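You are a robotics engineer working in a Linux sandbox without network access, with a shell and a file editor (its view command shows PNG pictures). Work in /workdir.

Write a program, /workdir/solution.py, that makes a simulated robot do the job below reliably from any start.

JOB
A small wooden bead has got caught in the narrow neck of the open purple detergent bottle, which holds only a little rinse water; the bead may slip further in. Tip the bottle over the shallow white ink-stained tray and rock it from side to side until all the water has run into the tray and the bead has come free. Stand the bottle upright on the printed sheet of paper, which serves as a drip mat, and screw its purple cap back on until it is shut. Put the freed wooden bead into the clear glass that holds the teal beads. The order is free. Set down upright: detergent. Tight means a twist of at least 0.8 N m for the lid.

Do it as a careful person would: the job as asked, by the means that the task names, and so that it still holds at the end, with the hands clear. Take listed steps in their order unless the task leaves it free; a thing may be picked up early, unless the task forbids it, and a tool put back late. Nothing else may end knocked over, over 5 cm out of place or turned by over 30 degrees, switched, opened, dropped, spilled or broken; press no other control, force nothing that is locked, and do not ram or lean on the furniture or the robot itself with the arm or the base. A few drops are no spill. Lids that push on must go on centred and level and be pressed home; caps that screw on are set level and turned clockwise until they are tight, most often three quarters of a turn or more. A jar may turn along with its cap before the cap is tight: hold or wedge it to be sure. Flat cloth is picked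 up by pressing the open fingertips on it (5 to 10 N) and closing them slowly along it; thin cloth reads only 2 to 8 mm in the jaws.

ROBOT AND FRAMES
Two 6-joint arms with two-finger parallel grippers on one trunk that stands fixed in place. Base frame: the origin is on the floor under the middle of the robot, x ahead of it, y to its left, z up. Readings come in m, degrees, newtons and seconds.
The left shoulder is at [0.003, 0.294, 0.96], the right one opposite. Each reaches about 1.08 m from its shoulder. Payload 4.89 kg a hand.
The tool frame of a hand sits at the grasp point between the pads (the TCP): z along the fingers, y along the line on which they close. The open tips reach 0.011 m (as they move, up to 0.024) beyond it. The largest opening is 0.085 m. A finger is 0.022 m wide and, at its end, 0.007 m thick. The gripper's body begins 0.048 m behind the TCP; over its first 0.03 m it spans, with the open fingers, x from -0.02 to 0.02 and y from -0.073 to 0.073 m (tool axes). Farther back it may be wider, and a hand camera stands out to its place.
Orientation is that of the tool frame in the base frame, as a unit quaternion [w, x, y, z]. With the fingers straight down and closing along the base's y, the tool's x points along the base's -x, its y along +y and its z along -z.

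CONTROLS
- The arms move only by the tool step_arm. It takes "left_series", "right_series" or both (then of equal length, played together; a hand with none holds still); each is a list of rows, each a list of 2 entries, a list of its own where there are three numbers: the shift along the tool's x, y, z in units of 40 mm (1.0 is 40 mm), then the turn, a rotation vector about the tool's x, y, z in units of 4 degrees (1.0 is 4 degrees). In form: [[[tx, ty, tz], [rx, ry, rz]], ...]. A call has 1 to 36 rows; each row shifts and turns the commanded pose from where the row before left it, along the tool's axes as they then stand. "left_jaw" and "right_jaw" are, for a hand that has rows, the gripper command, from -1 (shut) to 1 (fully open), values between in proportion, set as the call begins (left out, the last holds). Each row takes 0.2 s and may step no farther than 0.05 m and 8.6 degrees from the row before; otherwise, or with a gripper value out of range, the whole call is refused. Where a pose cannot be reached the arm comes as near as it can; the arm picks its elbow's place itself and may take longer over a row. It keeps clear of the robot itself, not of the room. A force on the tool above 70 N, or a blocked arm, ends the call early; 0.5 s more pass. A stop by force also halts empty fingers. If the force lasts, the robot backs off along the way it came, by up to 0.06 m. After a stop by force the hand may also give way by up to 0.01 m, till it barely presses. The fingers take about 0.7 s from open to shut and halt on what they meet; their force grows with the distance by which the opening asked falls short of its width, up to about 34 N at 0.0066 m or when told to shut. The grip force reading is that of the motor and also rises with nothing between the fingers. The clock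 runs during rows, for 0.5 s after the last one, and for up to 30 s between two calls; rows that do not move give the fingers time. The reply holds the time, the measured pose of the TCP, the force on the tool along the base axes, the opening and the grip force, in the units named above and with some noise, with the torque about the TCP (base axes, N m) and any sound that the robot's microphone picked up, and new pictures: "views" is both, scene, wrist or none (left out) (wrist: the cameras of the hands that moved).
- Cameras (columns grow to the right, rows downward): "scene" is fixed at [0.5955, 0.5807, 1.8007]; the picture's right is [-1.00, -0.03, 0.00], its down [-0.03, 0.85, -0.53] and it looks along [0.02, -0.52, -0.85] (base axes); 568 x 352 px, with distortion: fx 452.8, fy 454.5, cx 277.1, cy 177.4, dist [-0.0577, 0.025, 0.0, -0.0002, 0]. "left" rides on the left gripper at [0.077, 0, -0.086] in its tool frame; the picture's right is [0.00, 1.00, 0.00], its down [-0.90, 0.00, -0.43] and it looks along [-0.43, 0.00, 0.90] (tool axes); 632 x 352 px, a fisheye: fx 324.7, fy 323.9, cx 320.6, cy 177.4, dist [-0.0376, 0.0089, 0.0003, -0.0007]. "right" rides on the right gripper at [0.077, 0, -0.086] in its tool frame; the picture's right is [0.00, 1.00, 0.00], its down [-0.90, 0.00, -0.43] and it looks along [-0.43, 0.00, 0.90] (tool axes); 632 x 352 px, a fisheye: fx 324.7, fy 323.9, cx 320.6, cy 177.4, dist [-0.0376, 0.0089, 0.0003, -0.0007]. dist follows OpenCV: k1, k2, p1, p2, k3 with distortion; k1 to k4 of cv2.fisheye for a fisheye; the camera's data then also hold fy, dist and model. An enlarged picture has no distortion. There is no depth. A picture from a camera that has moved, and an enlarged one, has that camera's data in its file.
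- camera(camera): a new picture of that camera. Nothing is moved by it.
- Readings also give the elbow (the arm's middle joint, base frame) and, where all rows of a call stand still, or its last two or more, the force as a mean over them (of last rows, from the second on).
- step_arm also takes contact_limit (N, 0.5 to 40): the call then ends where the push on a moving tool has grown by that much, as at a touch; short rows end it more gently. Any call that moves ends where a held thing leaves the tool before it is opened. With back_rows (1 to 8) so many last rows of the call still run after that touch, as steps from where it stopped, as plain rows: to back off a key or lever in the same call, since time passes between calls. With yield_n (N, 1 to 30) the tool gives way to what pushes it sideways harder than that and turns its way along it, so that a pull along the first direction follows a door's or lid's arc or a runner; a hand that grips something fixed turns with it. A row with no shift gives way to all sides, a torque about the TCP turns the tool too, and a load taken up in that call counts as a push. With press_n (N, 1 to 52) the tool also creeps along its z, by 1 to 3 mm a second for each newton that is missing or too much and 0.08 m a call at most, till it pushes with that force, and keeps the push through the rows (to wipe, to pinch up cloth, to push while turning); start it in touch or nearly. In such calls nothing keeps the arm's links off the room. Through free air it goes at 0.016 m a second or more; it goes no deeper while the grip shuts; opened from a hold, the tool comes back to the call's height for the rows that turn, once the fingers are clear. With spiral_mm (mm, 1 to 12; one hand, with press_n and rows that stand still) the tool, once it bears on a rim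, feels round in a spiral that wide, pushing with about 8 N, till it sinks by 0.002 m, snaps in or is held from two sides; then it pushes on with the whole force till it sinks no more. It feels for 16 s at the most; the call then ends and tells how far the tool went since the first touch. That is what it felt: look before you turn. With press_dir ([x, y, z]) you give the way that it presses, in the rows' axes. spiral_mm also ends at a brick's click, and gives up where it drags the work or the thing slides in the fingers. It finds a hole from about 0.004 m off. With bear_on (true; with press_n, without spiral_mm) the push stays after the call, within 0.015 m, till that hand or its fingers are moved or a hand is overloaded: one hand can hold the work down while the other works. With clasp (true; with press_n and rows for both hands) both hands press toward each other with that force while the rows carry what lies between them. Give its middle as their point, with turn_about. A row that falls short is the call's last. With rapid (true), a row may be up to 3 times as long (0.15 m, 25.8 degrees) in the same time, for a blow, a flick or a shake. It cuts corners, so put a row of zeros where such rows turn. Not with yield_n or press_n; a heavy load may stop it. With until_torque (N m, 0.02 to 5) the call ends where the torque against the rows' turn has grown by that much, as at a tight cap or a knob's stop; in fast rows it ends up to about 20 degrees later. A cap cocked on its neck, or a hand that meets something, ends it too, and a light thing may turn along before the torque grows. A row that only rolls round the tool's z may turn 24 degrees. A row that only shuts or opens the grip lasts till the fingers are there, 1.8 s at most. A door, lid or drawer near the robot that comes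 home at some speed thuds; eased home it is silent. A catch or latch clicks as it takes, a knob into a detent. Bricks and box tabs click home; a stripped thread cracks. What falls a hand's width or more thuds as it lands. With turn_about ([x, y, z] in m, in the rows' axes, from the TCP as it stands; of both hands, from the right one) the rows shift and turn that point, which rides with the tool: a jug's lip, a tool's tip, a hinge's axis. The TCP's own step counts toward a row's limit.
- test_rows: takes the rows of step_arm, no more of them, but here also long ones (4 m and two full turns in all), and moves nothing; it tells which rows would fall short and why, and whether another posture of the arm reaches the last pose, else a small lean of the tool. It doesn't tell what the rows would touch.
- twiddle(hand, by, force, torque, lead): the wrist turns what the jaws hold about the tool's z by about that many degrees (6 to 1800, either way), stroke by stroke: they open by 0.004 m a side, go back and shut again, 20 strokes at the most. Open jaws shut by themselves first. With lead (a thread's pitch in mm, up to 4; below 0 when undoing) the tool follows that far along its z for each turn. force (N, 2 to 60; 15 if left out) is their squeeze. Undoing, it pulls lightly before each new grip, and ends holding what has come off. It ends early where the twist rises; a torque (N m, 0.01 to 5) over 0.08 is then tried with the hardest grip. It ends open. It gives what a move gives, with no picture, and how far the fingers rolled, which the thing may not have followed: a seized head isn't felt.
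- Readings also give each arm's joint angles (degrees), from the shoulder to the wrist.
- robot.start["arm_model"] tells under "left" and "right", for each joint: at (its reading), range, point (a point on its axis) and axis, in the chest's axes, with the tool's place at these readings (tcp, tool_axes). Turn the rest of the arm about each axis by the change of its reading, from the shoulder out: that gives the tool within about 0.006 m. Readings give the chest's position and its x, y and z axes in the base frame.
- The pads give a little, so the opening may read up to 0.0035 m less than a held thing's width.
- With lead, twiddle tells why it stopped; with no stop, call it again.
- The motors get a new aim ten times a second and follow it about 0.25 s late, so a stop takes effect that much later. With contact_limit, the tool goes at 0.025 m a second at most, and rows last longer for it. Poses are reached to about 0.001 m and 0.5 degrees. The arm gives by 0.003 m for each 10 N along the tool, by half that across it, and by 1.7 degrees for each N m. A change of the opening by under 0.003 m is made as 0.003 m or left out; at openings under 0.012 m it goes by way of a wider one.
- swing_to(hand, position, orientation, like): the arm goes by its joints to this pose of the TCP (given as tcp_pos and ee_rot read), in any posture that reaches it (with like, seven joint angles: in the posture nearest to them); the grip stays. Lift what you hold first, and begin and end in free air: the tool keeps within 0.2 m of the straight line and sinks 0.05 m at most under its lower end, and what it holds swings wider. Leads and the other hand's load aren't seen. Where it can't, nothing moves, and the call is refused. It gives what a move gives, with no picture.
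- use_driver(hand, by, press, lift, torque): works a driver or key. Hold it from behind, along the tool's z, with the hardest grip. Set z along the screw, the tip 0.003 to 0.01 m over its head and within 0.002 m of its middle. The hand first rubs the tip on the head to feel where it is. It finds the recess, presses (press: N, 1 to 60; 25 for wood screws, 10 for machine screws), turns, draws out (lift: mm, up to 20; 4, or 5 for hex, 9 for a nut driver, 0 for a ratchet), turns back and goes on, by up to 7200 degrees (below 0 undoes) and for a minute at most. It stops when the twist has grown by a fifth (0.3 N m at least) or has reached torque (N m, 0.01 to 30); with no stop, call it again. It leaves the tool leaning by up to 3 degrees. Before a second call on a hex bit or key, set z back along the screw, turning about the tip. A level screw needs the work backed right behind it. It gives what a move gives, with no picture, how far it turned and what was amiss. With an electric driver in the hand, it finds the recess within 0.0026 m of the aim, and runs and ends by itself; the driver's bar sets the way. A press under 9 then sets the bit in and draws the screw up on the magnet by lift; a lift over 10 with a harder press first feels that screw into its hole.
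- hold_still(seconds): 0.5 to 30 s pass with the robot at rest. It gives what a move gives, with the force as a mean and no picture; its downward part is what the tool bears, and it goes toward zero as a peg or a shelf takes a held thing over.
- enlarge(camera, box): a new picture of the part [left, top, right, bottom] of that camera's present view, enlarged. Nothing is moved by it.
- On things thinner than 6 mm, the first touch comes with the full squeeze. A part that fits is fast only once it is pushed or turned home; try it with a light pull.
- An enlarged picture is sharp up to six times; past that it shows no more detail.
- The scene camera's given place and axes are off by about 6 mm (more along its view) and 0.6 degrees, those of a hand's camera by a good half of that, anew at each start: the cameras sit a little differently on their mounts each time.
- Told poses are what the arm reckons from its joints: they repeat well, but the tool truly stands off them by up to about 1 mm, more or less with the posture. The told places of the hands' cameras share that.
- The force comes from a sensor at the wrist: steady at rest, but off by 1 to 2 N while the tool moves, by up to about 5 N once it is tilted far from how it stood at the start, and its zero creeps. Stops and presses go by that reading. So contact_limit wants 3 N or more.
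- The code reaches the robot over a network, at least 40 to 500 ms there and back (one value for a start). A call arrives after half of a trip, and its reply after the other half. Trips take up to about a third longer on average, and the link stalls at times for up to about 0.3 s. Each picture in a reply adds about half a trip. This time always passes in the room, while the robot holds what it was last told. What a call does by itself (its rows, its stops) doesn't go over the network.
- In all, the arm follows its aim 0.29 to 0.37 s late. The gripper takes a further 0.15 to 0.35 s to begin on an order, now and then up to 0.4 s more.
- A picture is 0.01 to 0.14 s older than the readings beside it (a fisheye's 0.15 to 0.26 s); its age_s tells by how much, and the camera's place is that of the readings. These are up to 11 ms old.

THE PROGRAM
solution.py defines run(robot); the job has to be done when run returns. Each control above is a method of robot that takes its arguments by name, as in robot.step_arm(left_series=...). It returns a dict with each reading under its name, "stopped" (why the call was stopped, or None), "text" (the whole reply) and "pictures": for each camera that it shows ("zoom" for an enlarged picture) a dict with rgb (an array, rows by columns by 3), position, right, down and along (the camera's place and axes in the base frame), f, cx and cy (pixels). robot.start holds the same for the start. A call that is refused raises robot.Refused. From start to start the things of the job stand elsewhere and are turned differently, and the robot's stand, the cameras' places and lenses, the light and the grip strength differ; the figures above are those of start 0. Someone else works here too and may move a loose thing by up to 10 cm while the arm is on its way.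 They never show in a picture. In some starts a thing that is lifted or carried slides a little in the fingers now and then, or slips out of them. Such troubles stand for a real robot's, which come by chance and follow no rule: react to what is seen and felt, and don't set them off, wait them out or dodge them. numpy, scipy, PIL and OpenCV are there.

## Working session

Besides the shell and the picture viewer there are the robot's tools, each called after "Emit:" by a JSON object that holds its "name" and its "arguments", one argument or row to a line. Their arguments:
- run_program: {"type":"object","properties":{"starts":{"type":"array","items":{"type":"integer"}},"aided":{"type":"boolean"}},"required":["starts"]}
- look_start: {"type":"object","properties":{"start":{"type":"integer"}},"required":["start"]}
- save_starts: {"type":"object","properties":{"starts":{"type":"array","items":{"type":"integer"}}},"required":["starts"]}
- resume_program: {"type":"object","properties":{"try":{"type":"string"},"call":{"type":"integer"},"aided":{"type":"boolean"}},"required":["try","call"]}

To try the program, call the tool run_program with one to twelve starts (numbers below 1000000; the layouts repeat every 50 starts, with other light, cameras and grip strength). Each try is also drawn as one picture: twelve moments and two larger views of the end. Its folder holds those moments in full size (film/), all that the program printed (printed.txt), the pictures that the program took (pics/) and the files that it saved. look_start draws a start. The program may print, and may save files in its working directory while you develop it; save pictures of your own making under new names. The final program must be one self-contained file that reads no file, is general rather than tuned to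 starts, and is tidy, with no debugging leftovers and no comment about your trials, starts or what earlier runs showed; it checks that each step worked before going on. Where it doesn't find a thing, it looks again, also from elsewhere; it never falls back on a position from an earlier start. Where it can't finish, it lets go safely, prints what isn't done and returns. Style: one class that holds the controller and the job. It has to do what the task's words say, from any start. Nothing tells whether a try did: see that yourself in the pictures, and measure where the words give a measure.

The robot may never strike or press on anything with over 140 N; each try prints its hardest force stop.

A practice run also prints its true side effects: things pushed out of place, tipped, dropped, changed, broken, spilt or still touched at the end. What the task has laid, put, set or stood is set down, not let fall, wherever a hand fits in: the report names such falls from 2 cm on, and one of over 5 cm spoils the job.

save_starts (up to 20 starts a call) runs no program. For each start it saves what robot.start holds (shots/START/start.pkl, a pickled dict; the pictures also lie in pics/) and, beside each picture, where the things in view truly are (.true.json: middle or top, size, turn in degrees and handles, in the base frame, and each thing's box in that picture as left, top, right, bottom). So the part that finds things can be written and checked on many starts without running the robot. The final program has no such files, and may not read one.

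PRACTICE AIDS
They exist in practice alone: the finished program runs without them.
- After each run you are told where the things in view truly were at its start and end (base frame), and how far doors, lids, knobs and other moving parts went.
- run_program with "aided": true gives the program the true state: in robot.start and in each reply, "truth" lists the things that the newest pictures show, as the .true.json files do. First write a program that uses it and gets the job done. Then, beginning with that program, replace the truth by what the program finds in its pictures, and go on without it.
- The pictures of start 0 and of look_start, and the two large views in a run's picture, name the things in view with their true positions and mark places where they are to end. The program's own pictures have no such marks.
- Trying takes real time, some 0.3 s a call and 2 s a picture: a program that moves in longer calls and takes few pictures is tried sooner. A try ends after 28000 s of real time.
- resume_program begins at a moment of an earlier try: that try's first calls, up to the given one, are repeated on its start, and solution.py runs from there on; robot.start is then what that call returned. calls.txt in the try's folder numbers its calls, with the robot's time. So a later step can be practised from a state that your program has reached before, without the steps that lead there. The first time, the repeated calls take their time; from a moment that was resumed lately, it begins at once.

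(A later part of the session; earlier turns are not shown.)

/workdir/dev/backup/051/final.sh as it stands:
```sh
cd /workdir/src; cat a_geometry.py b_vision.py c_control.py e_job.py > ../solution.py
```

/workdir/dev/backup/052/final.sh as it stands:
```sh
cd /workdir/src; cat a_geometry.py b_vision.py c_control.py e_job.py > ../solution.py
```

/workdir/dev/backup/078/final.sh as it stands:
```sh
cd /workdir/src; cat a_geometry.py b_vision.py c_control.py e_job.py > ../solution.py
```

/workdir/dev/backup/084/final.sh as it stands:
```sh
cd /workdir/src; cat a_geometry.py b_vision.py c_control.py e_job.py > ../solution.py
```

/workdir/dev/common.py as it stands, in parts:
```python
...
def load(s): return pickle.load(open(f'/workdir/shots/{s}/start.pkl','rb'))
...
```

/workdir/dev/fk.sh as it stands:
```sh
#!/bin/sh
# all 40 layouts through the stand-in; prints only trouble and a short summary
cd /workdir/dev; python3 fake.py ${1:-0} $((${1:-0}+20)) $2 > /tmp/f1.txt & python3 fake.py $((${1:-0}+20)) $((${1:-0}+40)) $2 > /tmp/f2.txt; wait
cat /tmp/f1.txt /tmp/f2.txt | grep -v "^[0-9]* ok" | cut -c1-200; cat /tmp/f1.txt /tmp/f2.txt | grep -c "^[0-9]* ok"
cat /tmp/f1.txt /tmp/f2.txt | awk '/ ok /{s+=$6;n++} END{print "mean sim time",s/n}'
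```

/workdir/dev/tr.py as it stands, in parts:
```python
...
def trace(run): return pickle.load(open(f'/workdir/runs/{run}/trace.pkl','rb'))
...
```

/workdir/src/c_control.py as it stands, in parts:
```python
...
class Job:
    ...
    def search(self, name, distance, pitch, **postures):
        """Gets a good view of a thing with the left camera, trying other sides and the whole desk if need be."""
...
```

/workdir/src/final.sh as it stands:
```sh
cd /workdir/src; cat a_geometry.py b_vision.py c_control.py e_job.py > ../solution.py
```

Emit:
{"name": "run_program", "arguments": {
  "starts": [222,188,136,77,60,106]
}}

```text
start 222: the program ran to its end; ended at 372 s after 137 calls; force stops 0; side effects: none; picture: runs/084_start222/film.png
truly, at the start (base frame, m): laundry detergent middle [0.835, 0.17, 0.881], turned -146.0 degrees; mixing tray middle [0.559, 0.165, 0.748], turned -18.0 degrees; paper sheet middle [1.047, -0.177, 0.74], its own corners [[0.87, -0.187, 0.74], [1.012, -0.35, 0.74], [1.223, -0.167, 0.74], [1.081, -0.004, 0.74]], 100% lying open; wooden bead middle [0.843, 0.176, 0.99], turned 124.0 degrees; bead jar middle [0.566, 0.482, 0.786], turned 8.0 degrees
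truly, at the end (base frame, m): laundry detergent middle [1.046, -0.181, 0.882], turned -139.0 degrees; mixing tray middle [0.559, 0.165, 0.748], turned -18.0 degrees; paper sheet middle [1.048, -0.176, 0.74], its own corners [[0.872, -0.187, 0.74], [1.014, -0.349, 0.74], [1.224, -0.166, 0.74], [1.082, -0.003, 0.74]], 100% lying open; wooden bead middle [0.564, 0.498, 0.767], turned -109.0 degrees; bead jar middle [0.566, 0.482, 0.786], turned 8.0 degrees

start 188: the program ran to its end; ended at 441 s after 172 calls; force stops 0; side effects: none; picture: runs/084_start188/film.png
truly, at the start (base frame, m): laundry detergent middle [0.904, -0.008, 0.881], turned 158.0 degrees; mixing tray middle [0.638, 0.081, 0.748], turned 50.0 degrees; paper sheet middle [1.011, -0.212, 0.74], its own corners [[0.835, -0.222, 0.74], [0.977, -0.385, 0.74], [1.187, -0.202, 0.74], [1.046, -0.039, 0.74]], 100% lying open; wooden bead middle [0.913, -0.012, 0.99], turned 68.0 degrees; bead jar middle [0.528, 0.257, 0.786], turned -16.0 degrees
truly, at the end (base frame, m): laundry detergent middle [1.007, -0.235, 0.882], turned -135.0 degrees; mixing tray middle [0.638, 0.081, 0.748], turned 50.0 degrees; paper sheet middle [1.012, -0.212, 0.74], its own corners [[0.836, -0.223, 0.74], [0.979, -0.385, 0.74], [1.188, -0.2, 0.74], [1.044, -0.038, 0.74]], 100% lying open; wooden bead middle [0.537, 0.259, 0.767], turned 24.0 degrees; bead jar middle [0.528, 0.257, 0.786], turned -16.0 degrees

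start 136: the program ran to its end; ended at 422 s after 138 calls; force stops 0; side effects: none; picture: runs/084_start136/film.png
truly, at the start (base frame, m): laundry detergent middle [0.937, 0.032, 0.881], turned -119.0 degrees; mixing tray middle [0.724, 0.334, 0.748], turned 101.0 degrees; paper sheet middle [1.011, -0.212, 0.74], its own corners [[0.835, -0.222, 0.74], [0.977, -0.385, 0.74], [1.187, -0.202, 0.74], [1.046, -0.039, 0.74]], 100% lying open; wooden bead middle [0.942, 0.041, 0.99], turned 151.0 degrees; bead jar middle [0.357, 0.32, 0.786], turned -151.0 degrees
truly, at the end (base frame, m): laundry detergent middle [1.006, -0.211, 0.882], turned -140.0 degrees; mixing tray middle [0.724, 0.334, 0.748], turned 101.0 degrees; paper sheet middle [1.013, -0.211, 0.74], its own corners [[0.837, -0.222, 0.74], [0.979, -0.384, 0.74], [1.189, -0.201, 0.74], [1.047, -0.038, 0.74]], 100% lying open; wooden bead middle [0.362, 0.306, 0.766], turned 94.0 degrees; bead jar middle [0.357, 0.32, 0.786], turned -151.0 degrees

start 77: the program ran to its end; ended at 479 s after 183 calls; force stops 0; side effects: none; picture: runs/084_start77/film.png
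truly, at the start (base frame, m): laundry detergent middle [0.923, 0.062, 0.881], turned -72.0 degrees; mixing tray middle [0.625, 0.39, 0.748], turned -108.0 degrees; paper sheet middle [1.011, -0.212, 0.74], its own corners [[0.835, -0.222, 0.74], [0.977, -0.385, 0.74], [1.187, -0.202, 0.74], [1.046, -0.039, 0.74]], 100% lying open; wooden bead middle [0.92, 0.072, 0.99], turned -162.0 degrees; bead jar middle [0.524, 0.248, 0.786], turned -102.0 degrees
truly, at the end (base frame, m): laundry detergent middle [1.001, -0.218, 0.882], turned -141.0 degrees; mixing tray middle [0.625, 0.39, 0.748], turned -108.0 degrees; paper sheet middle [1.015, -0.213, 0.74], its own corners [[0.84, -0.234, 0.74], [0.992, -0.388, 0.74], [1.19, -0.192, 0.74], [1.038, -0.038, 0.74]], 100% lying open; wooden bead middle [0.517, 0.238, 0.767], turned -119.0 degrees; bead jar middle [0.524, 0.248, 0.786], turned -102.0 degrees
Trouble in emptying the bottle into the tray: the bottle has slid in the fingers.

start 60: the program ran to its end; ended at 561 s after 187 calls; force stops 0; side effects: none; picture: runs/084_start60/film.png
truly, at the start (base frame, m): laundry detergent middle [0.883, -0.096, 0.881], turned -108.0 degrees; mixing tray middle [0.728, 0.126, 0.748], turned 132.0 degrees; paper sheet middle [1.082, -0.212, 0.74], its own corners [[0.906, -0.222, 0.74], [1.048, -0.385, 0.74], [1.258, -0.202, 0.74], [1.116, -0.039, 0.74]], 100% lying open; wooden bead middle [0.886, -0.086, 0.99], turned 162.0 degrees; bead jar middle [0.561, 0.242, 0.786], turned -96.0 degrees
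truly, at the end (base frame, m): laundry detergent middle [1.086, -0.215, 0.882], turned -152.0 degrees; mixing tray middle [0.728, 0.126, 0.748], turned 132.0 degrees; paper sheet middle [1.084, -0.212, 0.74], its own corners [[0.908, -0.226, 0.74], [1.053, -0.386, 0.74], [1.26, -0.198, 0.74], [1.115, -0.038, 0.74]], 100% lying open; wooden bead middle [0.56, 0.24, 0.767], turned 7.0 degrees; bead jar middle [0.561, 0.242, 0.786], turned -96.0 degrees
Trouble in emptying the bottle into the tray: the bottle has slid in the fingers.

start 106: the program ran to its end; ended at 447 s after 152 calls; force stops 0; side effects: none; picture: runs/084_start106/film.png
truly, at the start (base frame, m): laundry detergent middle [0.805, 0.001, 0.881], turned 143.0 degrees; mixing tray middle [0.691, 0.152, 0.748], turned 129.0 degrees; paper sheet middle [1.011, -0.212, 0.74], its own corners [[0.835, -0.222, 0.74], [0.977, -0.385, 0.74], [1.187, -0.202, 0.74], [1.046, -0.039, 0.74]], 100% lying open; wooden bead middle [0.813, -0.005, 0.99], turned 53.0 degrees; bead jar middle [0.616, 0.402, 0.786], turned 8.0 degrees
truly, at the end (base frame, m): laundry detergent middle [1.014, -0.216, 0.882], turned -141.0 degrees; mixing tray middle [0.692, 0.152, 0.748], turned 129.0 degrees; paper sheet middle [1.012, -0.212, 0.74], its own corners [[0.836, -0.223, 0.74], [0.978, -0.385, 0.74], [1.188, -0.201, 0.74], [1.045, -0.039, 0.74]], 100% lying open; wooden bead middle [0.612, 0.404, 0.766], turned 129.0 degrees; bead jar middle [0.616, 0.402, 0.786], turned 8.0 degrees
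truly, parts that move: paper suitcase lid turns from 0 (shut) to 100 (open) degrees: -0 at the start, -0 to -0 on the way, -0 at the end
```

```bash
cd /workdir; python3 - <<'E'
import glob,pickle
for f in sorted(glob.glob('runs/084_*/trace.pkl')):
    T=pickle.load(open(f,'rb'))
    print(f.split('/')[1],[(t['count'],t['now']['right_grip_width'],t['now']['stopped']) for t in T if t['where'].endswith('set_down/set_jaws')],[l.strip()[:60] for l in open(f.replace('trace.pkl','dev.txt')) if 'tight' in l or 'thud' in l])
E
sh src/final.sh; awk 'length>120' solution.py | wc -l; wc -l solution.py; grep -nE "Dev|pickle|open\(|truth|start [0-9]|trial|debug" solution.py; grep -c "^class " solution.py; python3 -m pyflakes solution.py 2>&1 | head; grep -n "#" solution.py | grep -v "# ---" | cut -c1-170
```

```text
084_start106 [] ['[109 319s] tight True -94 0.97 0.2447 spirals 1']
084_start136 [] ['[94 280s] tight True -102 1.12 0.248 spirals 1']
084_start188 [(130, 0.0416, None)] ['[111 286s] tight True -104 0.99 0.2476 spirals 0']
084_start222 [] ['[93 246s] tight True -100 1.14 0.2472 spirals 1']
084_start60 [(46, 0.0421, None)] ['[143 420s] tight True -101 1.02 0.2472 spirals 0']
084_start77 [(46, 0.0424, None)] ["[81 204s] TEXT empty_bottle/pour/tip ['heard: thud']", '[141 370s] tight True -100 1.04 0.2484 spirals 1']
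0
1624 solution.py
1
python3.13: No module named pyflakes
17:RIM_Z, SPOUT_Z = 0.25, 0.283        # heights of the bottle's rim, and of the end of its neck
27:# Blocks with rounded upright edges in each thing's own frame: x0, x1, y0, y1, z0, z1, corner radius.
28:# The desk's frame lies at its front left corner, x along the front edge; the bottle's x points to its handle.
31:    'furniture': [(0.395, 1.25, 0.397, 0.8, 0, 0.14, 0),        # monitor riser
32:                  (0.58, 1.25, 0.435, 0.8, 0, 0.16, 0),         # monitor foot
33:                  (0.305, 1.4, 0.513, 0.8, 0, 1.0, 0),          # monitor
34:                  (0.08, 0.295, 0.455, 0.8, 0, 0.1, 0),         # box
35:                  (1.08, 1.6, 0.2, 0.8, 0, 0.8, 0),             # lamp
36:                  (0.7, 1.6, -1.3, -0.5, -0.7, 0.25, 0),        # chair
37:                  (-1.4, -0.05, 0.165, 0.8, -0.1, 0.03, 0),     # side table
38:                  (-1.2, -0.52, 0.22, 0.58, 0, 0.36, 0),        # sewing machine
39:                  (-1.4, 1.6, 0.78, 0.9, 0, 1.5, 0)],           # wall
154:# Points on the skin of the things that are carried.
172:WRIST_SIGN = {'left': 1, 'right': -1}       # the right wrist works folded up, which keeps it off the desk
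175:# Balls (x, y, z, radius) that cover the links, in the frames of the upper arm, forearm, wrist and tool.
182:LONG_LINKS, BEFORE_HAND, BEFORE_FINGERS = 14, 20, 25        # counts of balls from the shoulder on
287:    ink[ndimage.binary_dilation(ink > 0.075, iterations=6)] = np.nan       # print is fainter than the edges of things
296:LEVERS = {'desk': 0.6, 'paper': 0.12, 'tray': 0.06}      # a turn of 1 radian moves their edges about so far
316:    if name == 'cap top':       # in the axes of the tool that holds it: a bright ring round a smooth middle
370:# Level sections of the bottle (z, x0, x1, half width, power of the superellipse), and its handle's middle line.
380:# The ways in which they lie when they have fallen, with their middles over the origin.
384:CAP_FLIP = shifted(z=CAP_H) @ turned('y', 180)      # the cap's outline is the same either way up
385:# How far a fit may shift a thing along, and turn it about, x, y and z: of the room, or of the tool that holds it.
534:PAPER_LIFT = 0.08       # so that a bottle that sags in the fingers does not drag the paper along
535:PACES = {'bottle': 0.6, 'cap': 0.6, 'bead': 0.2}        # a bead that slips out of a fast hand rolls far
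537:FINGERTIPS = np.transpose(grid((-0.011, 0.011), (-0.0215, 0.0215), [0.0228]))       # their corners, opened for the bead
538:HANDLE_GRIP = shifted(HANDLE_X, 0, HANDLE_Z) @ pointing(180, 5)     # the tool in the bottle's frame
539:SLIDES = np.array([turned('y', pitch) @ shifted(along) @ turned('x', twist)       # of a thing, in the tool's axes
550:WOUND_BACK, TIGHT = 165, 1.0        # the last joint's angle at which screwing begins, and the twist (N m) that ends it
555:# For each thing: the step of the search over the desk, the turns that are tried, and the score that shows it is there.
566:        self.at = {'robot': np.eye(4)}                  # where the things that stand were last seen
567:        self.held = {'left': None, 'right': None}       # name of the held thing, and the tool's pose in its frame
568:        self.mounts = dict.fromkeys(OTHER, (0.5, place(CAMERA) @ CAMERA[:3, :3]))       # score, offset from the TCP
569:        self.fallen = set()                             # things that may have ceased to stand upright
614:            self.call('hold_still', seconds=1.5)        # the fingers take that long to shut on nothing
863:                 and (name != 'paper' or turn_between(self.at[name], pose) < 90))     # half hidden, it fits reversed
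968:        if name == 'bead':      # the fingers may be inside the glass
992:        if above > 0.015 and self.opening(hand) < HANDLE_OPENING:       # a finger may be caught under the handle's arch
1199:        curled = self.opening('right') > HANDLE_WIDTH + 0.003       # round the handle, which can then twist in them
1202:            self.held['right'] = held       # so that the hand goes back the way it came
1238:            self.emptied = False        # the bead may still be in the bottle
1355:            if place(self.held['left'][1])[2] > CAP_H - 0.004:      # it has slid down to the fingertips
1394:        if 'paper' in self.at:      # by now the bottle may hide it
1437:        wedge = np.maximum(-poses[:, :3, 2] @ away[:3, 0], 0)       # fingers that slant toward the wall lose the bead
```

```bash
cd /workdir/dev; export OMP_NUM_THREADS=1 OPENBLAS_NUM_THREADS=1; cat /tmp/f1.txt /tmp/f2.txt > /tmp/fold.txt; grep -c thud ../runs/07[89]_*/dev.txt | grep -v ":0"; grep -h "pour.*thud" ../runs/0[4-8]*/dev.txt | wc -l; sh fk.sh; cat /tmp/f1.txt /tmp/f2.txt > /tmp/fnew.txt; python3 - <<'E'
import re,numpy as np
def rd(f): return {int(l.split()[0]):(re.search(r"pour (\S+ \S+ \S+) \[([^\]]*)\]",l)) for l in open(f) if 'pour' in l}
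a,b=rd('/tmp/fold.txt'),rd('/tmp/fnew.txt')
for n in sorted(b):
    if n in a and a[n].group(1)!=b[n].group(1): print(n,a[n].group(1),a[n].group(2),'->',b[n].group(1),b[n].group(2))
print(len(a),len(b),np.mean([[float(x) for x in m.group(2).split()] for m in a.values()],0),np.mean([[float(x) for x in m.group(2).split()] for m in b.values()],0))
E
```

```text
../runs/078_start226/dev.txt:1
../runs/079_start212/dev.txt:1
../runs/079_start215/dev.txt:1
../runs/079_start222/dev.txt:1
../runs/079_start227/dev.txt:1
18
40
mean sim time 332.175
0 60 -1 12 0.059 0.051 0.043 -> 50 -1 12 0.059 0.051 0.043
2 70 -1 12 0.059 0.051 0.043 -> 60 -1 3 0.059 0.052 0.043
3 40 -1 40 0.074 0.056 0.078 -> 70 -1 40 0.074 0.053 0.043
6 60 -1 12 0.059 0.051 0.043 -> 70 -1 12 0.059 0.051 0.043
7 50 -1 12 0.115 0.086 0.064 -> 70 -1 12 0.126 0.058 0.043
11 30 1 3 0.062 0.052 0.043 -> 70 -1 12 0.059 0.051 0.043
13 0 1 12 0.06  0.051 0.043 -> 70 -1 3 0.076 0.052 0.043
16 20 1 25 0.063 0.053 0.043 -> 70 -1 3 0.07  0.052 0.043
21 0 1 12 0.06  0.055 0.081 -> 10 1 3 0.074 0.072 0.088
26 20 1 12 0.059 0.051 0.044 -> 30 1 12 0.059 0.051 0.043
27 20 1 25 0.096 0.074 0.077 -> 30 1 12 0.113 0.091 0.078
30 50 -1 40 0.074 0.056 0.078 -> 50 -1 25 0.079 0.074 0.078
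34 40 -1 3 0.059 0.052 0.043 -> 50 -1 12 0.059 0.051 0.043
37 60 -1 25 0.079 0.074 0.077 -> 80 -1 25 0.098 0.055 0.043
39 0 1 12 0.059 0.051 0.073 -> 0 1 3 0.059 0.052 0.073
40 40 [0.0671   0.055275 0.050375] [0.06925  0.055325 0.0483  ]
```

```bash
cd /workdir; sh src/final.sh; cp solution.py dev/backup/final_085.py; md5sum solution.py; tail -5 solution.py
```

```text
6f9dae9d69e73426c597cfeabbb1ecc5  solution.py
            print('Not done:', '; '.join(text for _, text in steps) + '.')


def run(robot):
    Job(robot).run()
```

Emit:
{"name": "run_program", "arguments": {
  "starts": [40,41,42,43,44,45,46,47,48,49]
}}

```text
start 40: the program ran to its end; ended at 686 s after 238 calls; force stops 0; side effects: none; picture: runs/085_start40/film.png
truly, at the start (base frame, m): laundry detergent middle [0.863, -0.083, 0.881], turned -143.0 degrees; mixing tray middle [0.734, 0.257, 0.748], turned -112.0 degrees; paper sheet middle [1.011, -0.212, 0.74], its own corners [[0.835, -0.222, 0.74], [0.977, -0.385, 0.74], [1.187, -0.202, 0.74], [1.046, -0.039, 0.74]], 100% lying open; wooden bead middle [0.871, -0.077, 0.99], turned 127.0 degrees; bead jar middle [0.537, 0.479, 0.786], turned -101.0 degrees
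truly, at the end (base frame, m): laundry detergent middle [1.013, -0.215, 0.882], turned -140.0 degrees; mixing tray middle [0.734, 0.257, 0.748], turned -112.0 degrees; paper sheet middle [1.012, -0.212, 0.74], its own corners [[0.836, -0.222, 0.74], [0.978, -0.385, 0.74], [1.188, -0.201, 0.74], [1.046, -0.039, 0.74]], 100% lying open; wooden bead middle [0.529, 0.486, 0.766], turned -107.0 degrees; bead jar middle [0.538, 0.487, 0.786], turned -99.0 degrees
Trouble in screwing the cap on: no hand is free for the bottle.
Trouble in screwing the cap on: the bottle is nowhere to be seen.

start 41: the program ran to its end; ended at 447 s after 155 calls; force stops 0; side effects: none; picture: runs/085_start41/film.png
truly, at the start (base frame, m): laundry detergent middle [0.915, 0.122, 0.881], turned 4.0 degrees; mixing tray middle [0.513, 0.153, 0.748], turned -150.0 degrees; paper sheet middle [1.011, -0.212, 0.74], its own corners [[0.835, -0.222, 0.74], [0.977, -0.385, 0.74], [1.187, -0.202, 0.74], [1.046, -0.039, 0.74]], 100% lying open; wooden bead middle [0.905, 0.121, 0.99], turned -86.0 degrees; bead jar middle [0.583, 0.342, 0.786], turned -179.0 degrees
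truly, at the end (base frame, m): laundry detergent middle [1.008, -0.222, 0.882], turned -139.0 degrees; mixing tray middle [0.513, 0.153, 0.748], turned -150.0 degrees; paper sheet middle [1.013, -0.211, 0.74], its own corners [[0.837, -0.221, 0.74], [0.979, -0.384, 0.74], [1.189, -0.201, 0.74], [1.047, -0.038, 0.74]], 100% lying open; wooden bead middle [0.574, 0.336, 0.767], turned 170.0 degrees; bead jar middle [0.583, 0.342, 0.786], turned -179.0 degrees

start 42: the program ran to its end; ended at 460 s after 156 calls; force stops 0; side effects: none; picture: runs/085_start42/film.png
truly, at the start (base frame, m): laundry detergent middle [0.949, -0.039, 0.881], turned 59.0 degrees; mixing tray middle [0.863, 0.119, 0.748], turned -166.0 degrees; paper sheet middle [1.047, -0.247, 0.74], its own corners [[0.871, -0.257, 0.74], [1.012, -0.42, 0.74], [1.223, -0.237, 0.74], [1.081, -0.074, 0.74]], 100% lying open; wooden bead middle [0.944, -0.048, 0.99], turned -31.0 degrees; bead jar middle [0.696, 0.233, 0.786], turned -15.0 degrees
truly, at the end (base frame, m): laundry detergent middle [1.051, -0.242, 0.882], turned -138.0 degrees; mixing tray middle [0.863, 0.119, 0.748], turned -166.0 degrees; paper sheet middle [1.047, -0.247, 0.74], its own corners [[0.871, -0.257, 0.74], [1.012, -0.42, 0.74], [1.223, -0.237, 0.74], [1.081, -0.074, 0.74]], 100% lying open; wooden bead middle [0.693, 0.238, 0.767], turned -132.0 degrees; bead jar middle [0.696, 0.233, 0.786], turned -15.0 degrees
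truly, parts that move: paper suitcase lid turns from 0 (shut) to 100 (open) degrees: -0 at the start, -0 to -0 on the way, -0 at the end

start 43: the program ran to its end; ended at 438 s after 157 calls; force stops 0; side effects: none; picture: runs/085_start43/film.png
truly, at the start (base frame, m): laundry detergent middle [0.923, 0.05, 0.881], turned 140.0 degrees; mixing tray middle [0.614, 0.218, 0.748], turned 121.0 degrees; paper sheet middle [1.047, -0.177, 0.74], its own corners [[0.87, -0.187, 0.74], [1.012, -0.35, 0.74], [1.223, -0.167, 0.74], [1.081, -0.004, 0.74]], 100% lying open; wooden bead middle [0.93, 0.044, 0.99], turned 50.0 degrees; bead jar middle [0.523, 0.467, 0.786], turned 30.0 degrees
truly, at the end (base frame, m): laundry detergent middle [1.042, -0.172, 0.882], turned -139.0 degrees; mixing tray middle [0.614, 0.218, 0.748], turned 121.0 degrees; paper sheet middle [1.047, -0.176, 0.74], its own corners [[0.871, -0.186, 0.74], [1.013, -0.349, 0.74], [1.223, -0.166, 0.74], [1.082, -0.003, 0.74]], 100% lying open; wooden bead middle [0.516, 0.467, 0.767], turned 138.0 degrees; bead jar middle [0.523, 0.467, 0.786], turned 30.0 degrees
truly, parts that move: sewing machine hand wheel turns from 0 (shut) to 360 (open) degrees: 0 at the start, 0 to 0 on the way, 0 at the end; sewing machine bobbin winder catch slides from 0 (shut) to 12 (open) mm: 0 at the start, 0 to 0 on the way, 0 at the end; sewing machine winder spindle turns from 0 (shut) to 360 (open) degrees: 0 at the start, 0 to 0 on the way, 0 at the end

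start 44: the program ran to its end; ended at 474 s after 156 calls; force stops 0; side effects: none; picture: runs/085_start44/film.png
truly, at the start (base frame, m): laundry detergent middle [0.834, -0.143, 0.881], turned 102.0 degrees; mixing tray middle [0.651, 0.077, 0.748], turned 149.0 degrees; paper sheet middle [1.047, -0.247, 0.74], its own corners [[0.871, -0.257, 0.74], [1.012, -0.42, 0.74], [1.223, -0.237, 0.74], [1.081, -0.074, 0.74]], 100% lying open; wooden bead middle [0.836, -0.153, 0.99], turned 12.0 degrees; bead jar middle [0.598, 0.316, 0.786], turned -171.0 degrees
truly, at the end (base frame, m): laundry detergent middle [1.049, -0.246, 0.882], turned -140.0 degrees; mixing tray middle [0.651, 0.077, 0.748], turned 149.0 degrees; paper sheet middle [1.047, -0.247, 0.74], its own corners [[0.871, -0.257, 0.74], [1.012, -0.42, 0.74], [1.223, -0.237, 0.74], [1.081, -0.074, 0.74]], 100% lying open; wooden bead middle [0.599, 0.3, 0.767], turned -62.0 degrees; bead jar middle [0.598, 0.316, 0.786], turned -171.0 degrees; cassette tape middle [0.332, 0.573, 0.765], turned -33.0 degrees

start 45: the program ran to its end; ended at 395 s after 136 calls; force stops 0; side effects: none; picture: runs/085_start45/film.png
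truly, at the start (base frame, m): laundry detergent middle [0.91, 0.148, 0.881], turned -174.0 degrees; mixing tray middle [0.748, 0.28, 0.748], turned 120.0 degrees; paper sheet middle [1.047, -0.177, 0.74], its own corners [[0.87, -0.187, 0.74], [1.012, -0.35, 0.74], [1.223, -0.167, 0.74], [1.081, -0.004, 0.74]], 100% lying open; wooden bead middle [0.92, 0.149, 0.99], turned 95.0 degrees; bead jar middle [0.578, 0.375, 0.786], turned 41.0 degrees
truly, at the end (base frame, m): laundry detergent middle [1.051, -0.182, 0.882], turned -139.0 degrees; mixing tray middle [0.748, 0.28, 0.748], turned 120.0 degrees; paper sheet middle [1.048, -0.176, 0.74], its own corners [[0.872, -0.187, 0.74], [1.015, -0.35, 0.74], [1.224, -0.166, 0.74], [1.082, -0.003, 0.74]], 100% lying open; wooden bead middle [0.585, 0.37, 0.766], turned 117.0 degrees; bead jar middle [0.578, 0.375, 0.786], turned 41.0 degrees

start 46: the program ran to its end; ended at 519 s after 188 calls; force stops 0; side effects: none; picture: runs/085_start46/film.png
truly, at the start (base frame, m): laundry detergent middle [0.891, -0.085, 0.881], turned -77.0 degrees; mixing tray middle [0.563, 0.171, 0.748], turned 57.0 degrees; paper sheet middle [1.082, -0.212, 0.74], its own corners [[0.906, -0.222, 0.74], [1.047, -0.385, 0.74], [1.258, -0.202, 0.74], [1.116, -0.039, 0.74]], 100% lying open; wooden bead middle [0.889, -0.075, 0.99], turned -167.0 degrees; bead jar middle [0.741, 0.359, 0.786], turned 48.0 degrees
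truly, at the end (base frame, m): laundry detergent middle [1.076, -0.213, 0.882], turned -149.0 degrees; mixing tray middle [0.561, 0.167, 0.748], turned 58.0 degrees; paper sheet middle [1.082, -0.212, 0.74], its own corners [[0.906, -0.222, 0.74], [1.048, -0.385, 0.74], [1.258, -0.202, 0.74], [1.117, -0.039, 0.74]], 100% lying open; wooden bead middle [0.734, 0.357, 0.766], turned -42.0 degrees; bead jar middle [0.741, 0.359, 0.786], turned 48.0 degrees
Trouble in emptying the bottle into the tray: the tray has been moved.

start 47: the program ran to its end; ended at 387 s after 153 calls; force stops 0; side effects: none; picture: runs/085_start47/film.png
truly, at the start (base frame, m): laundry detergent middle [0.886, 0.127, 0.881], turned 103.0 degrees; mixing tray middle [0.683, 0.262, 0.748], turned -98.0 degrees; paper sheet middle [1.011, -0.212, 0.74], its own corners [[0.835, -0.222, 0.74], [0.977, -0.385, 0.74], [1.187, -0.202, 0.74], [1.046, -0.039, 0.74]], 100% lying open; wooden bead middle [0.888, 0.117, 0.99], turned 13.0 degrees; bead jar middle [0.515, 0.17, 0.786], turned 99.0 degrees
truly, at the end (base frame, m): laundry detergent middle [1.005, -0.21, 0.882], turned -141.0 degrees; mixing tray middle [0.683, 0.262, 0.748], turned -98.0 degrees; paper sheet middle [1.012, -0.212, 0.74], its own corners [[0.836, -0.221, 0.74], [0.977, -0.385, 0.74], [1.188, -0.202, 0.74], [1.047, -0.039, 0.74]], 100% lying open; wooden bead middle [0.523, 0.188, 0.766], turned 35.0 degrees; bead jar middle [0.515, 0.17, 0.786], turned 99.0 degrees

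start 48: the program ran to its end; ended at 482 s after 169 calls; force stops 0; side effects: none; picture: runs/085_start48/film.png
truly, at the start (base frame, m): laundry detergent middle [0.936, -0.071, 0.881], turned 13.0 degrees; mixing tray middle [0.647, 0.128, 0.748], turned 120.0 degrees; paper sheet middle [1.047, -0.247, 0.74], its own corners [[0.871, -0.257, 0.74], [1.012, -0.42, 0.74], [1.223, -0.237, 0.74], [1.081, -0.074, 0.74]], 100% lying open; wooden bead middle [0.926, -0.073, 0.99], turned -77.0 degrees; bead jar middle [0.518, 0.332, 0.786], turned -143.0 degrees
truly, at the end (base frame, m): laundry detergent middle [1.04, -0.252, 0.882], turned -139.0 degrees; mixing tray middle [0.647, 0.128, 0.748], turned 120.0 degrees; paper sheet middle [1.048, -0.245, 0.74], its own corners [[0.872, -0.255, 0.74], [1.014, -0.418, 0.74], [1.224, -0.235, 0.74], [1.083, -0.072, 0.74]], 100% lying open; wooden bead middle [0.525, 0.339, 0.767], turned 40.0 degrees; bead jar middle [0.518, 0.332, 0.786], turned -143.0 degrees; cassette tape middle [0.332, 0.573, 0.765], turned -33.0 degrees

start 49: the program ran to its end; ended at 404 s after 150 calls; force stops 0; side effects: none; picture: runs/085_start49/film.png
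truly, at the start (base frame, m): laundry detergent middle [0.95, 0.112, 0.881], turned 50.0 degrees; mixing tray middle [0.67, 0.175, 0.748], turned 40.0 degrees; paper sheet middle [1.082, -0.212, 0.74], its own corners [[0.906, -0.222, 0.74], [1.047, -0.385, 0.74], [1.258, -0.202, 0.74], [1.116, -0.039, 0.74]], 100% lying open; wooden bead middle [0.943, 0.105, 0.99], turned -40.0 degrees; bead jar middle [0.414, 0.284, 0.786], turned 5.0 degrees
truly, at the end (base frame, m): laundry detergent middle [1.08, -0.208, 0.882], turned -138.0 degrees; mixing tray middle [0.67, 0.175, 0.748], turned 40.0 degrees; paper sheet middle [1.083, -0.212, 0.74], its own corners [[0.907, -0.221, 0.74], [1.048, -0.384, 0.74], [1.259, -0.202, 0.74], [1.118, -0.039, 0.74]], 100% lying open; wooden bead middle [0.409, 0.289, 0.767], turned -102.0 degrees; bead jar middle [0.414, 0.284, 0.786], turned 5.0 degrees
```

```bash
cd /workdir; python3 - <<'E'
import cv2,numpy as np
ims=[]
for n in range(40,50):
    im=cv2.imread(f'runs/085_start{n}/film.png')[600:1000,640:1280]; im=np.ascontiguousarray(im[20:330,0:560]); cv2.putText(im,str(n),(5,28),0,1,(0,255,255),2); ims.append(im)
while len(ims)%3: ims.append(0*ims[0])
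cv2.imwrite('/tmp/ends.png',np.vstack([np.hstack(ims[i:i+3]) for i in range(0,len(ims),3)]))
E
ls runs/085_start40/film runs/085_start40/pics | head -30; ls runs/085_start40/pics | wc -l
```

```text
runs/085_start40/film:
00_0s.png
01_31s.png
02_65s.png
03_96s.png
04_127s.png
05_167s.png
06_220s.png
07_278s.png
08_352s.png
09_460s.png
10_571s.png
11_686s.png

runs/085_start40/pics:
000_left.json
000_left.png
000_right.json
000_right.png
000_scene.json
000_scene.png
004_left.json
004_left.png
005_right.json
005_right.png
008_left.json
008_left.png
010_left.json
010_left.png
014_left.json
156
```

View /tmp/ends.png

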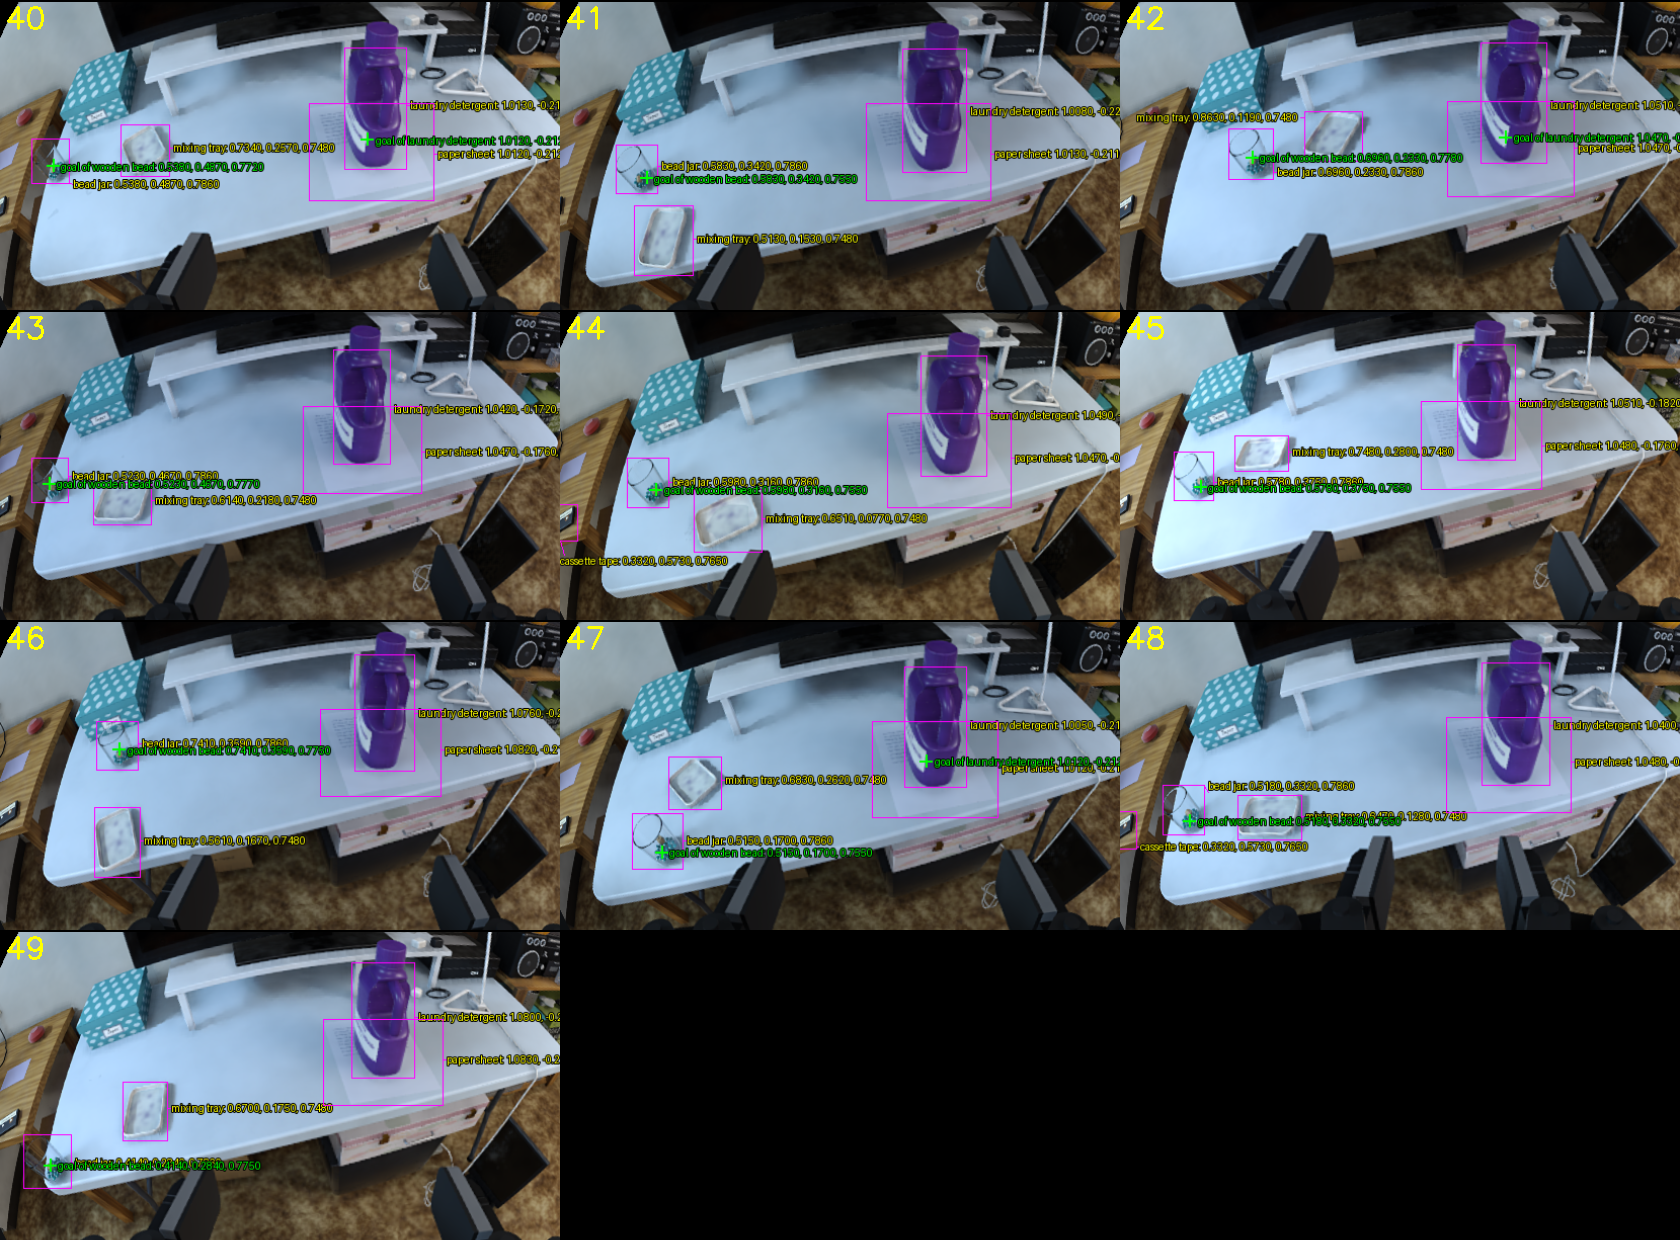

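View /workdir/runs/085_start40/film.png

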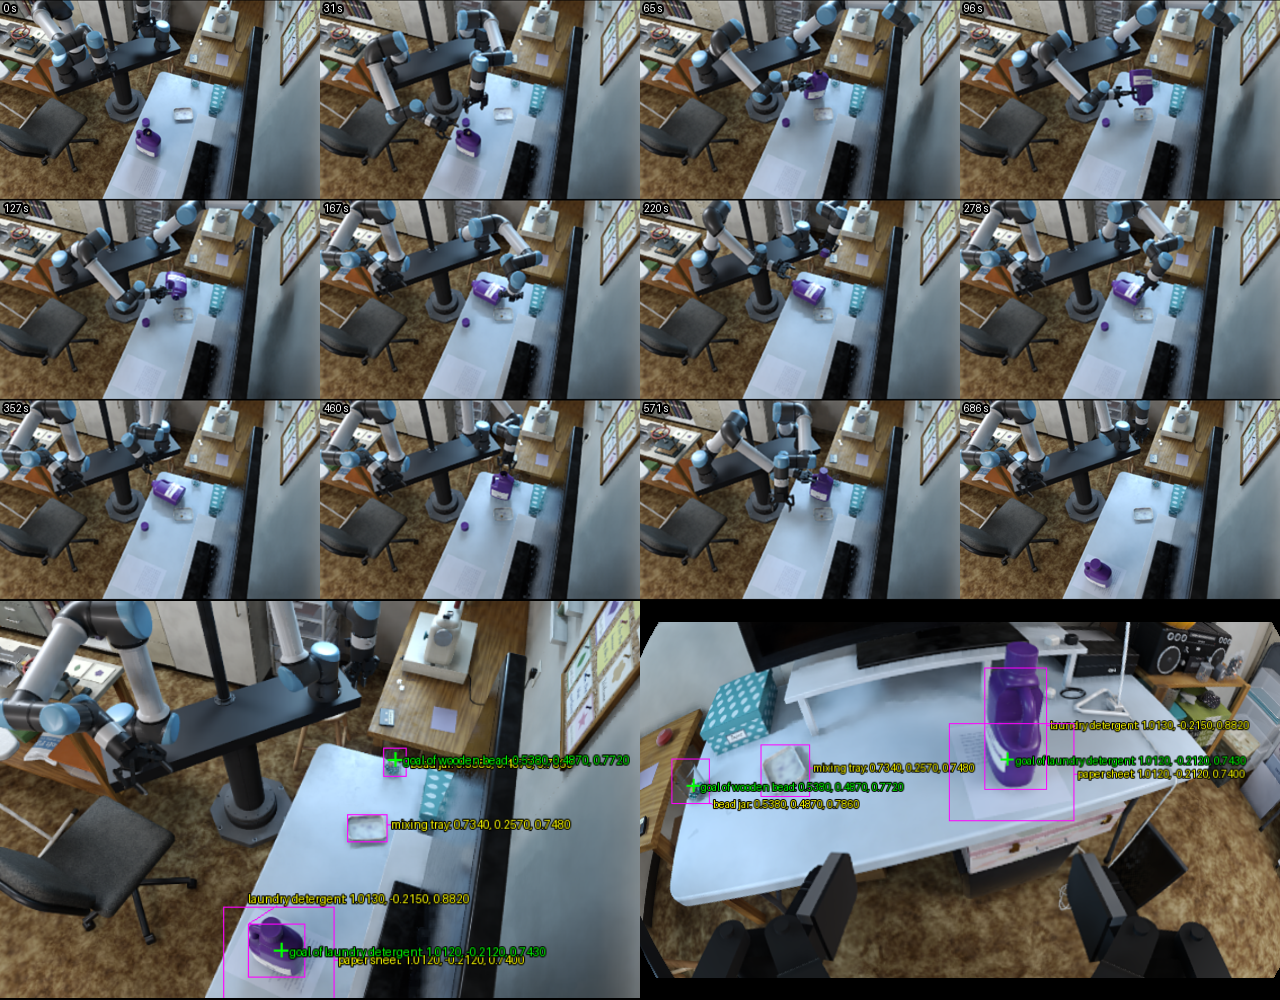

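View /workdir/runs/085_start46/film.png

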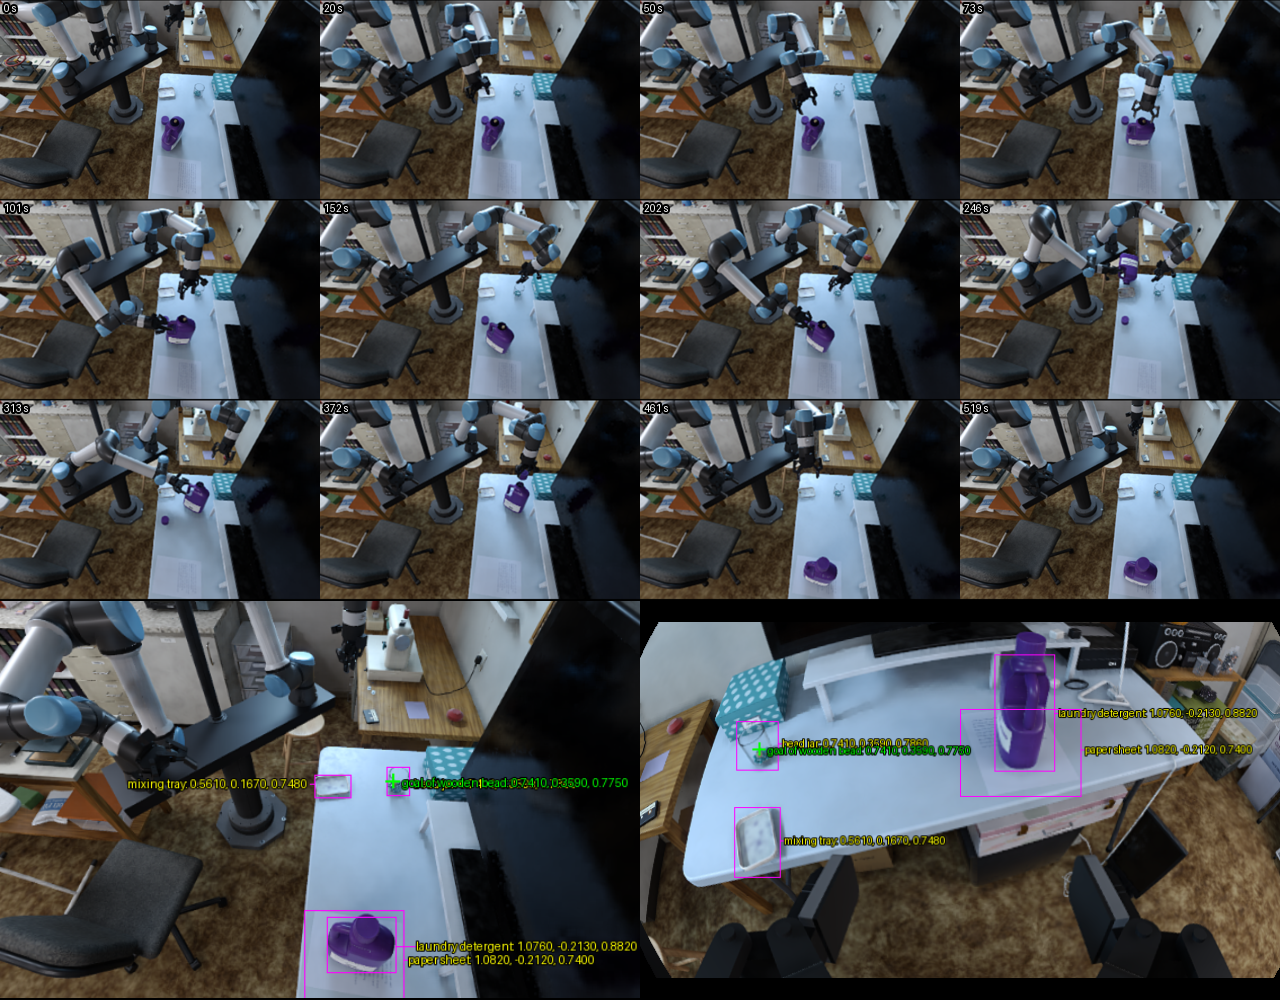

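```bash
cd /workdir; sed -n 28,62p runs/085_start40/calls.txt | tr '\n' ';'; echo; ls runs/085_start40/pics/*.png | xargs -n1 basename | sed -n 8,36p | tr '\n' ' '; echo;  ls runs/085_start46/pics/*.png | xargs -n1 basename | sed -n 8,30p | tr '\n' ' '; sed -n 28,50p runs/085_start46/calls.txt | tr '\n' ';'
```

```text
28 72.8 s camera;29 73.2 s camera;30 77.1 s step_arm;31 77.3 s camera;32 77.8 s camera;33 84.4 s step_arm;34 90.6 s step_arm;35 90.8 s camera;36 91.3 s camera;37 95.8 s step_arm;38 96.0 s camera;39 96.4 s camera;40 102.3 s step_arm;41 102.5 s camera;42 103.0 s camera;43 110.1 s step_arm;44 115.0 s step_arm;45 119.9 s step_arm;46 127.2 s step_arm;47 134.4 s step_arm;48 134.6 s camera;49 140.8 s step_arm;50 141.1 s camera;51 144.2 s step_arm;52 147.7 s step_arm;53 150.4 s step_arm;54 153.2 s step_arm;55 160.4 s step_arm;56 167.4 s step_arm;57 167.6 s camera;58 170.7 s step_arm;59 170.9 s camera;60 172.7 s step_arm;61 173.0 s camera;62 175.1 s step_arm;
014_left.png 015_right.png 021_left.png 022_right.png 024_right.png 027_left.png 028_right.png 033_left.png 034_right.png 037_left.png 038_right.png 040_left.png 041_right.png 047_left.png 048_right.png 051_left.png 052_right.png 055_left.png 056_right.png 066_right.png 068_right.png 078_left.png 080_left.png 082_left.png 086_left.png 098_left.png 099_right.png 102_left.png 113_left.png 
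017_left.png 020_left.png 026_left.png 041_left.png 045_left.png 046_right.png 051_left.png 052_right.png 055_right.png 058_left.png 059_right.png 061_right.png 073_left.png 075_left.png 079_left.png 080_right.png 085_left.png 086_right.png 088_right.png 092_left.png 093_right.png 097_left.png 098_right.png 28 75.2 s step_arm;29 81.1 s step_arm;30 81.2 s camera;31 84.2 s step_arm;32 88.5 s step_arm;33 88.5 s camera;34 88.7 s camera;35 92.9 s step_arm;36 95.4 s step_arm;37 97.9 s step_arm;38 97.9 s camera;39 98.1 s camera;40 100.8 s step_arm;41 100.9 s camera;42 133.0 s step_arm;43 133.0 s camera;44 133.2 s camera;45 138.2 s step_arm;46 138.3 s camera;47 139.8 s step_arm;48 142.5 s step_arm;49 144.8 s step_arm;50 147.4 s step_arm;
```

```bash
cd /workdir; python3 - <<'E'
import cv2,numpy as np
ims=[]
for n,fs in ((40,'024_right 056_right 066_right 068_right 078_left 080_left'),(46,'026_left 058_left 075_left')):
  for f in fs.split():
    im=cv2.resize(cv2.imread(f'runs/085_start{n}/pics/{f}.png'),(506,282)); cv2.putText(im,f'{n} {f}',(5,22),0,.7,(0,255,255),2); ims.append(im)
cv2.imwrite('/tmp/e2.png',np.vstack([np.hstack(ims[i:i+3]) for i in range(0,len(ims),3)]))
E
```

```text
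(no output)
```

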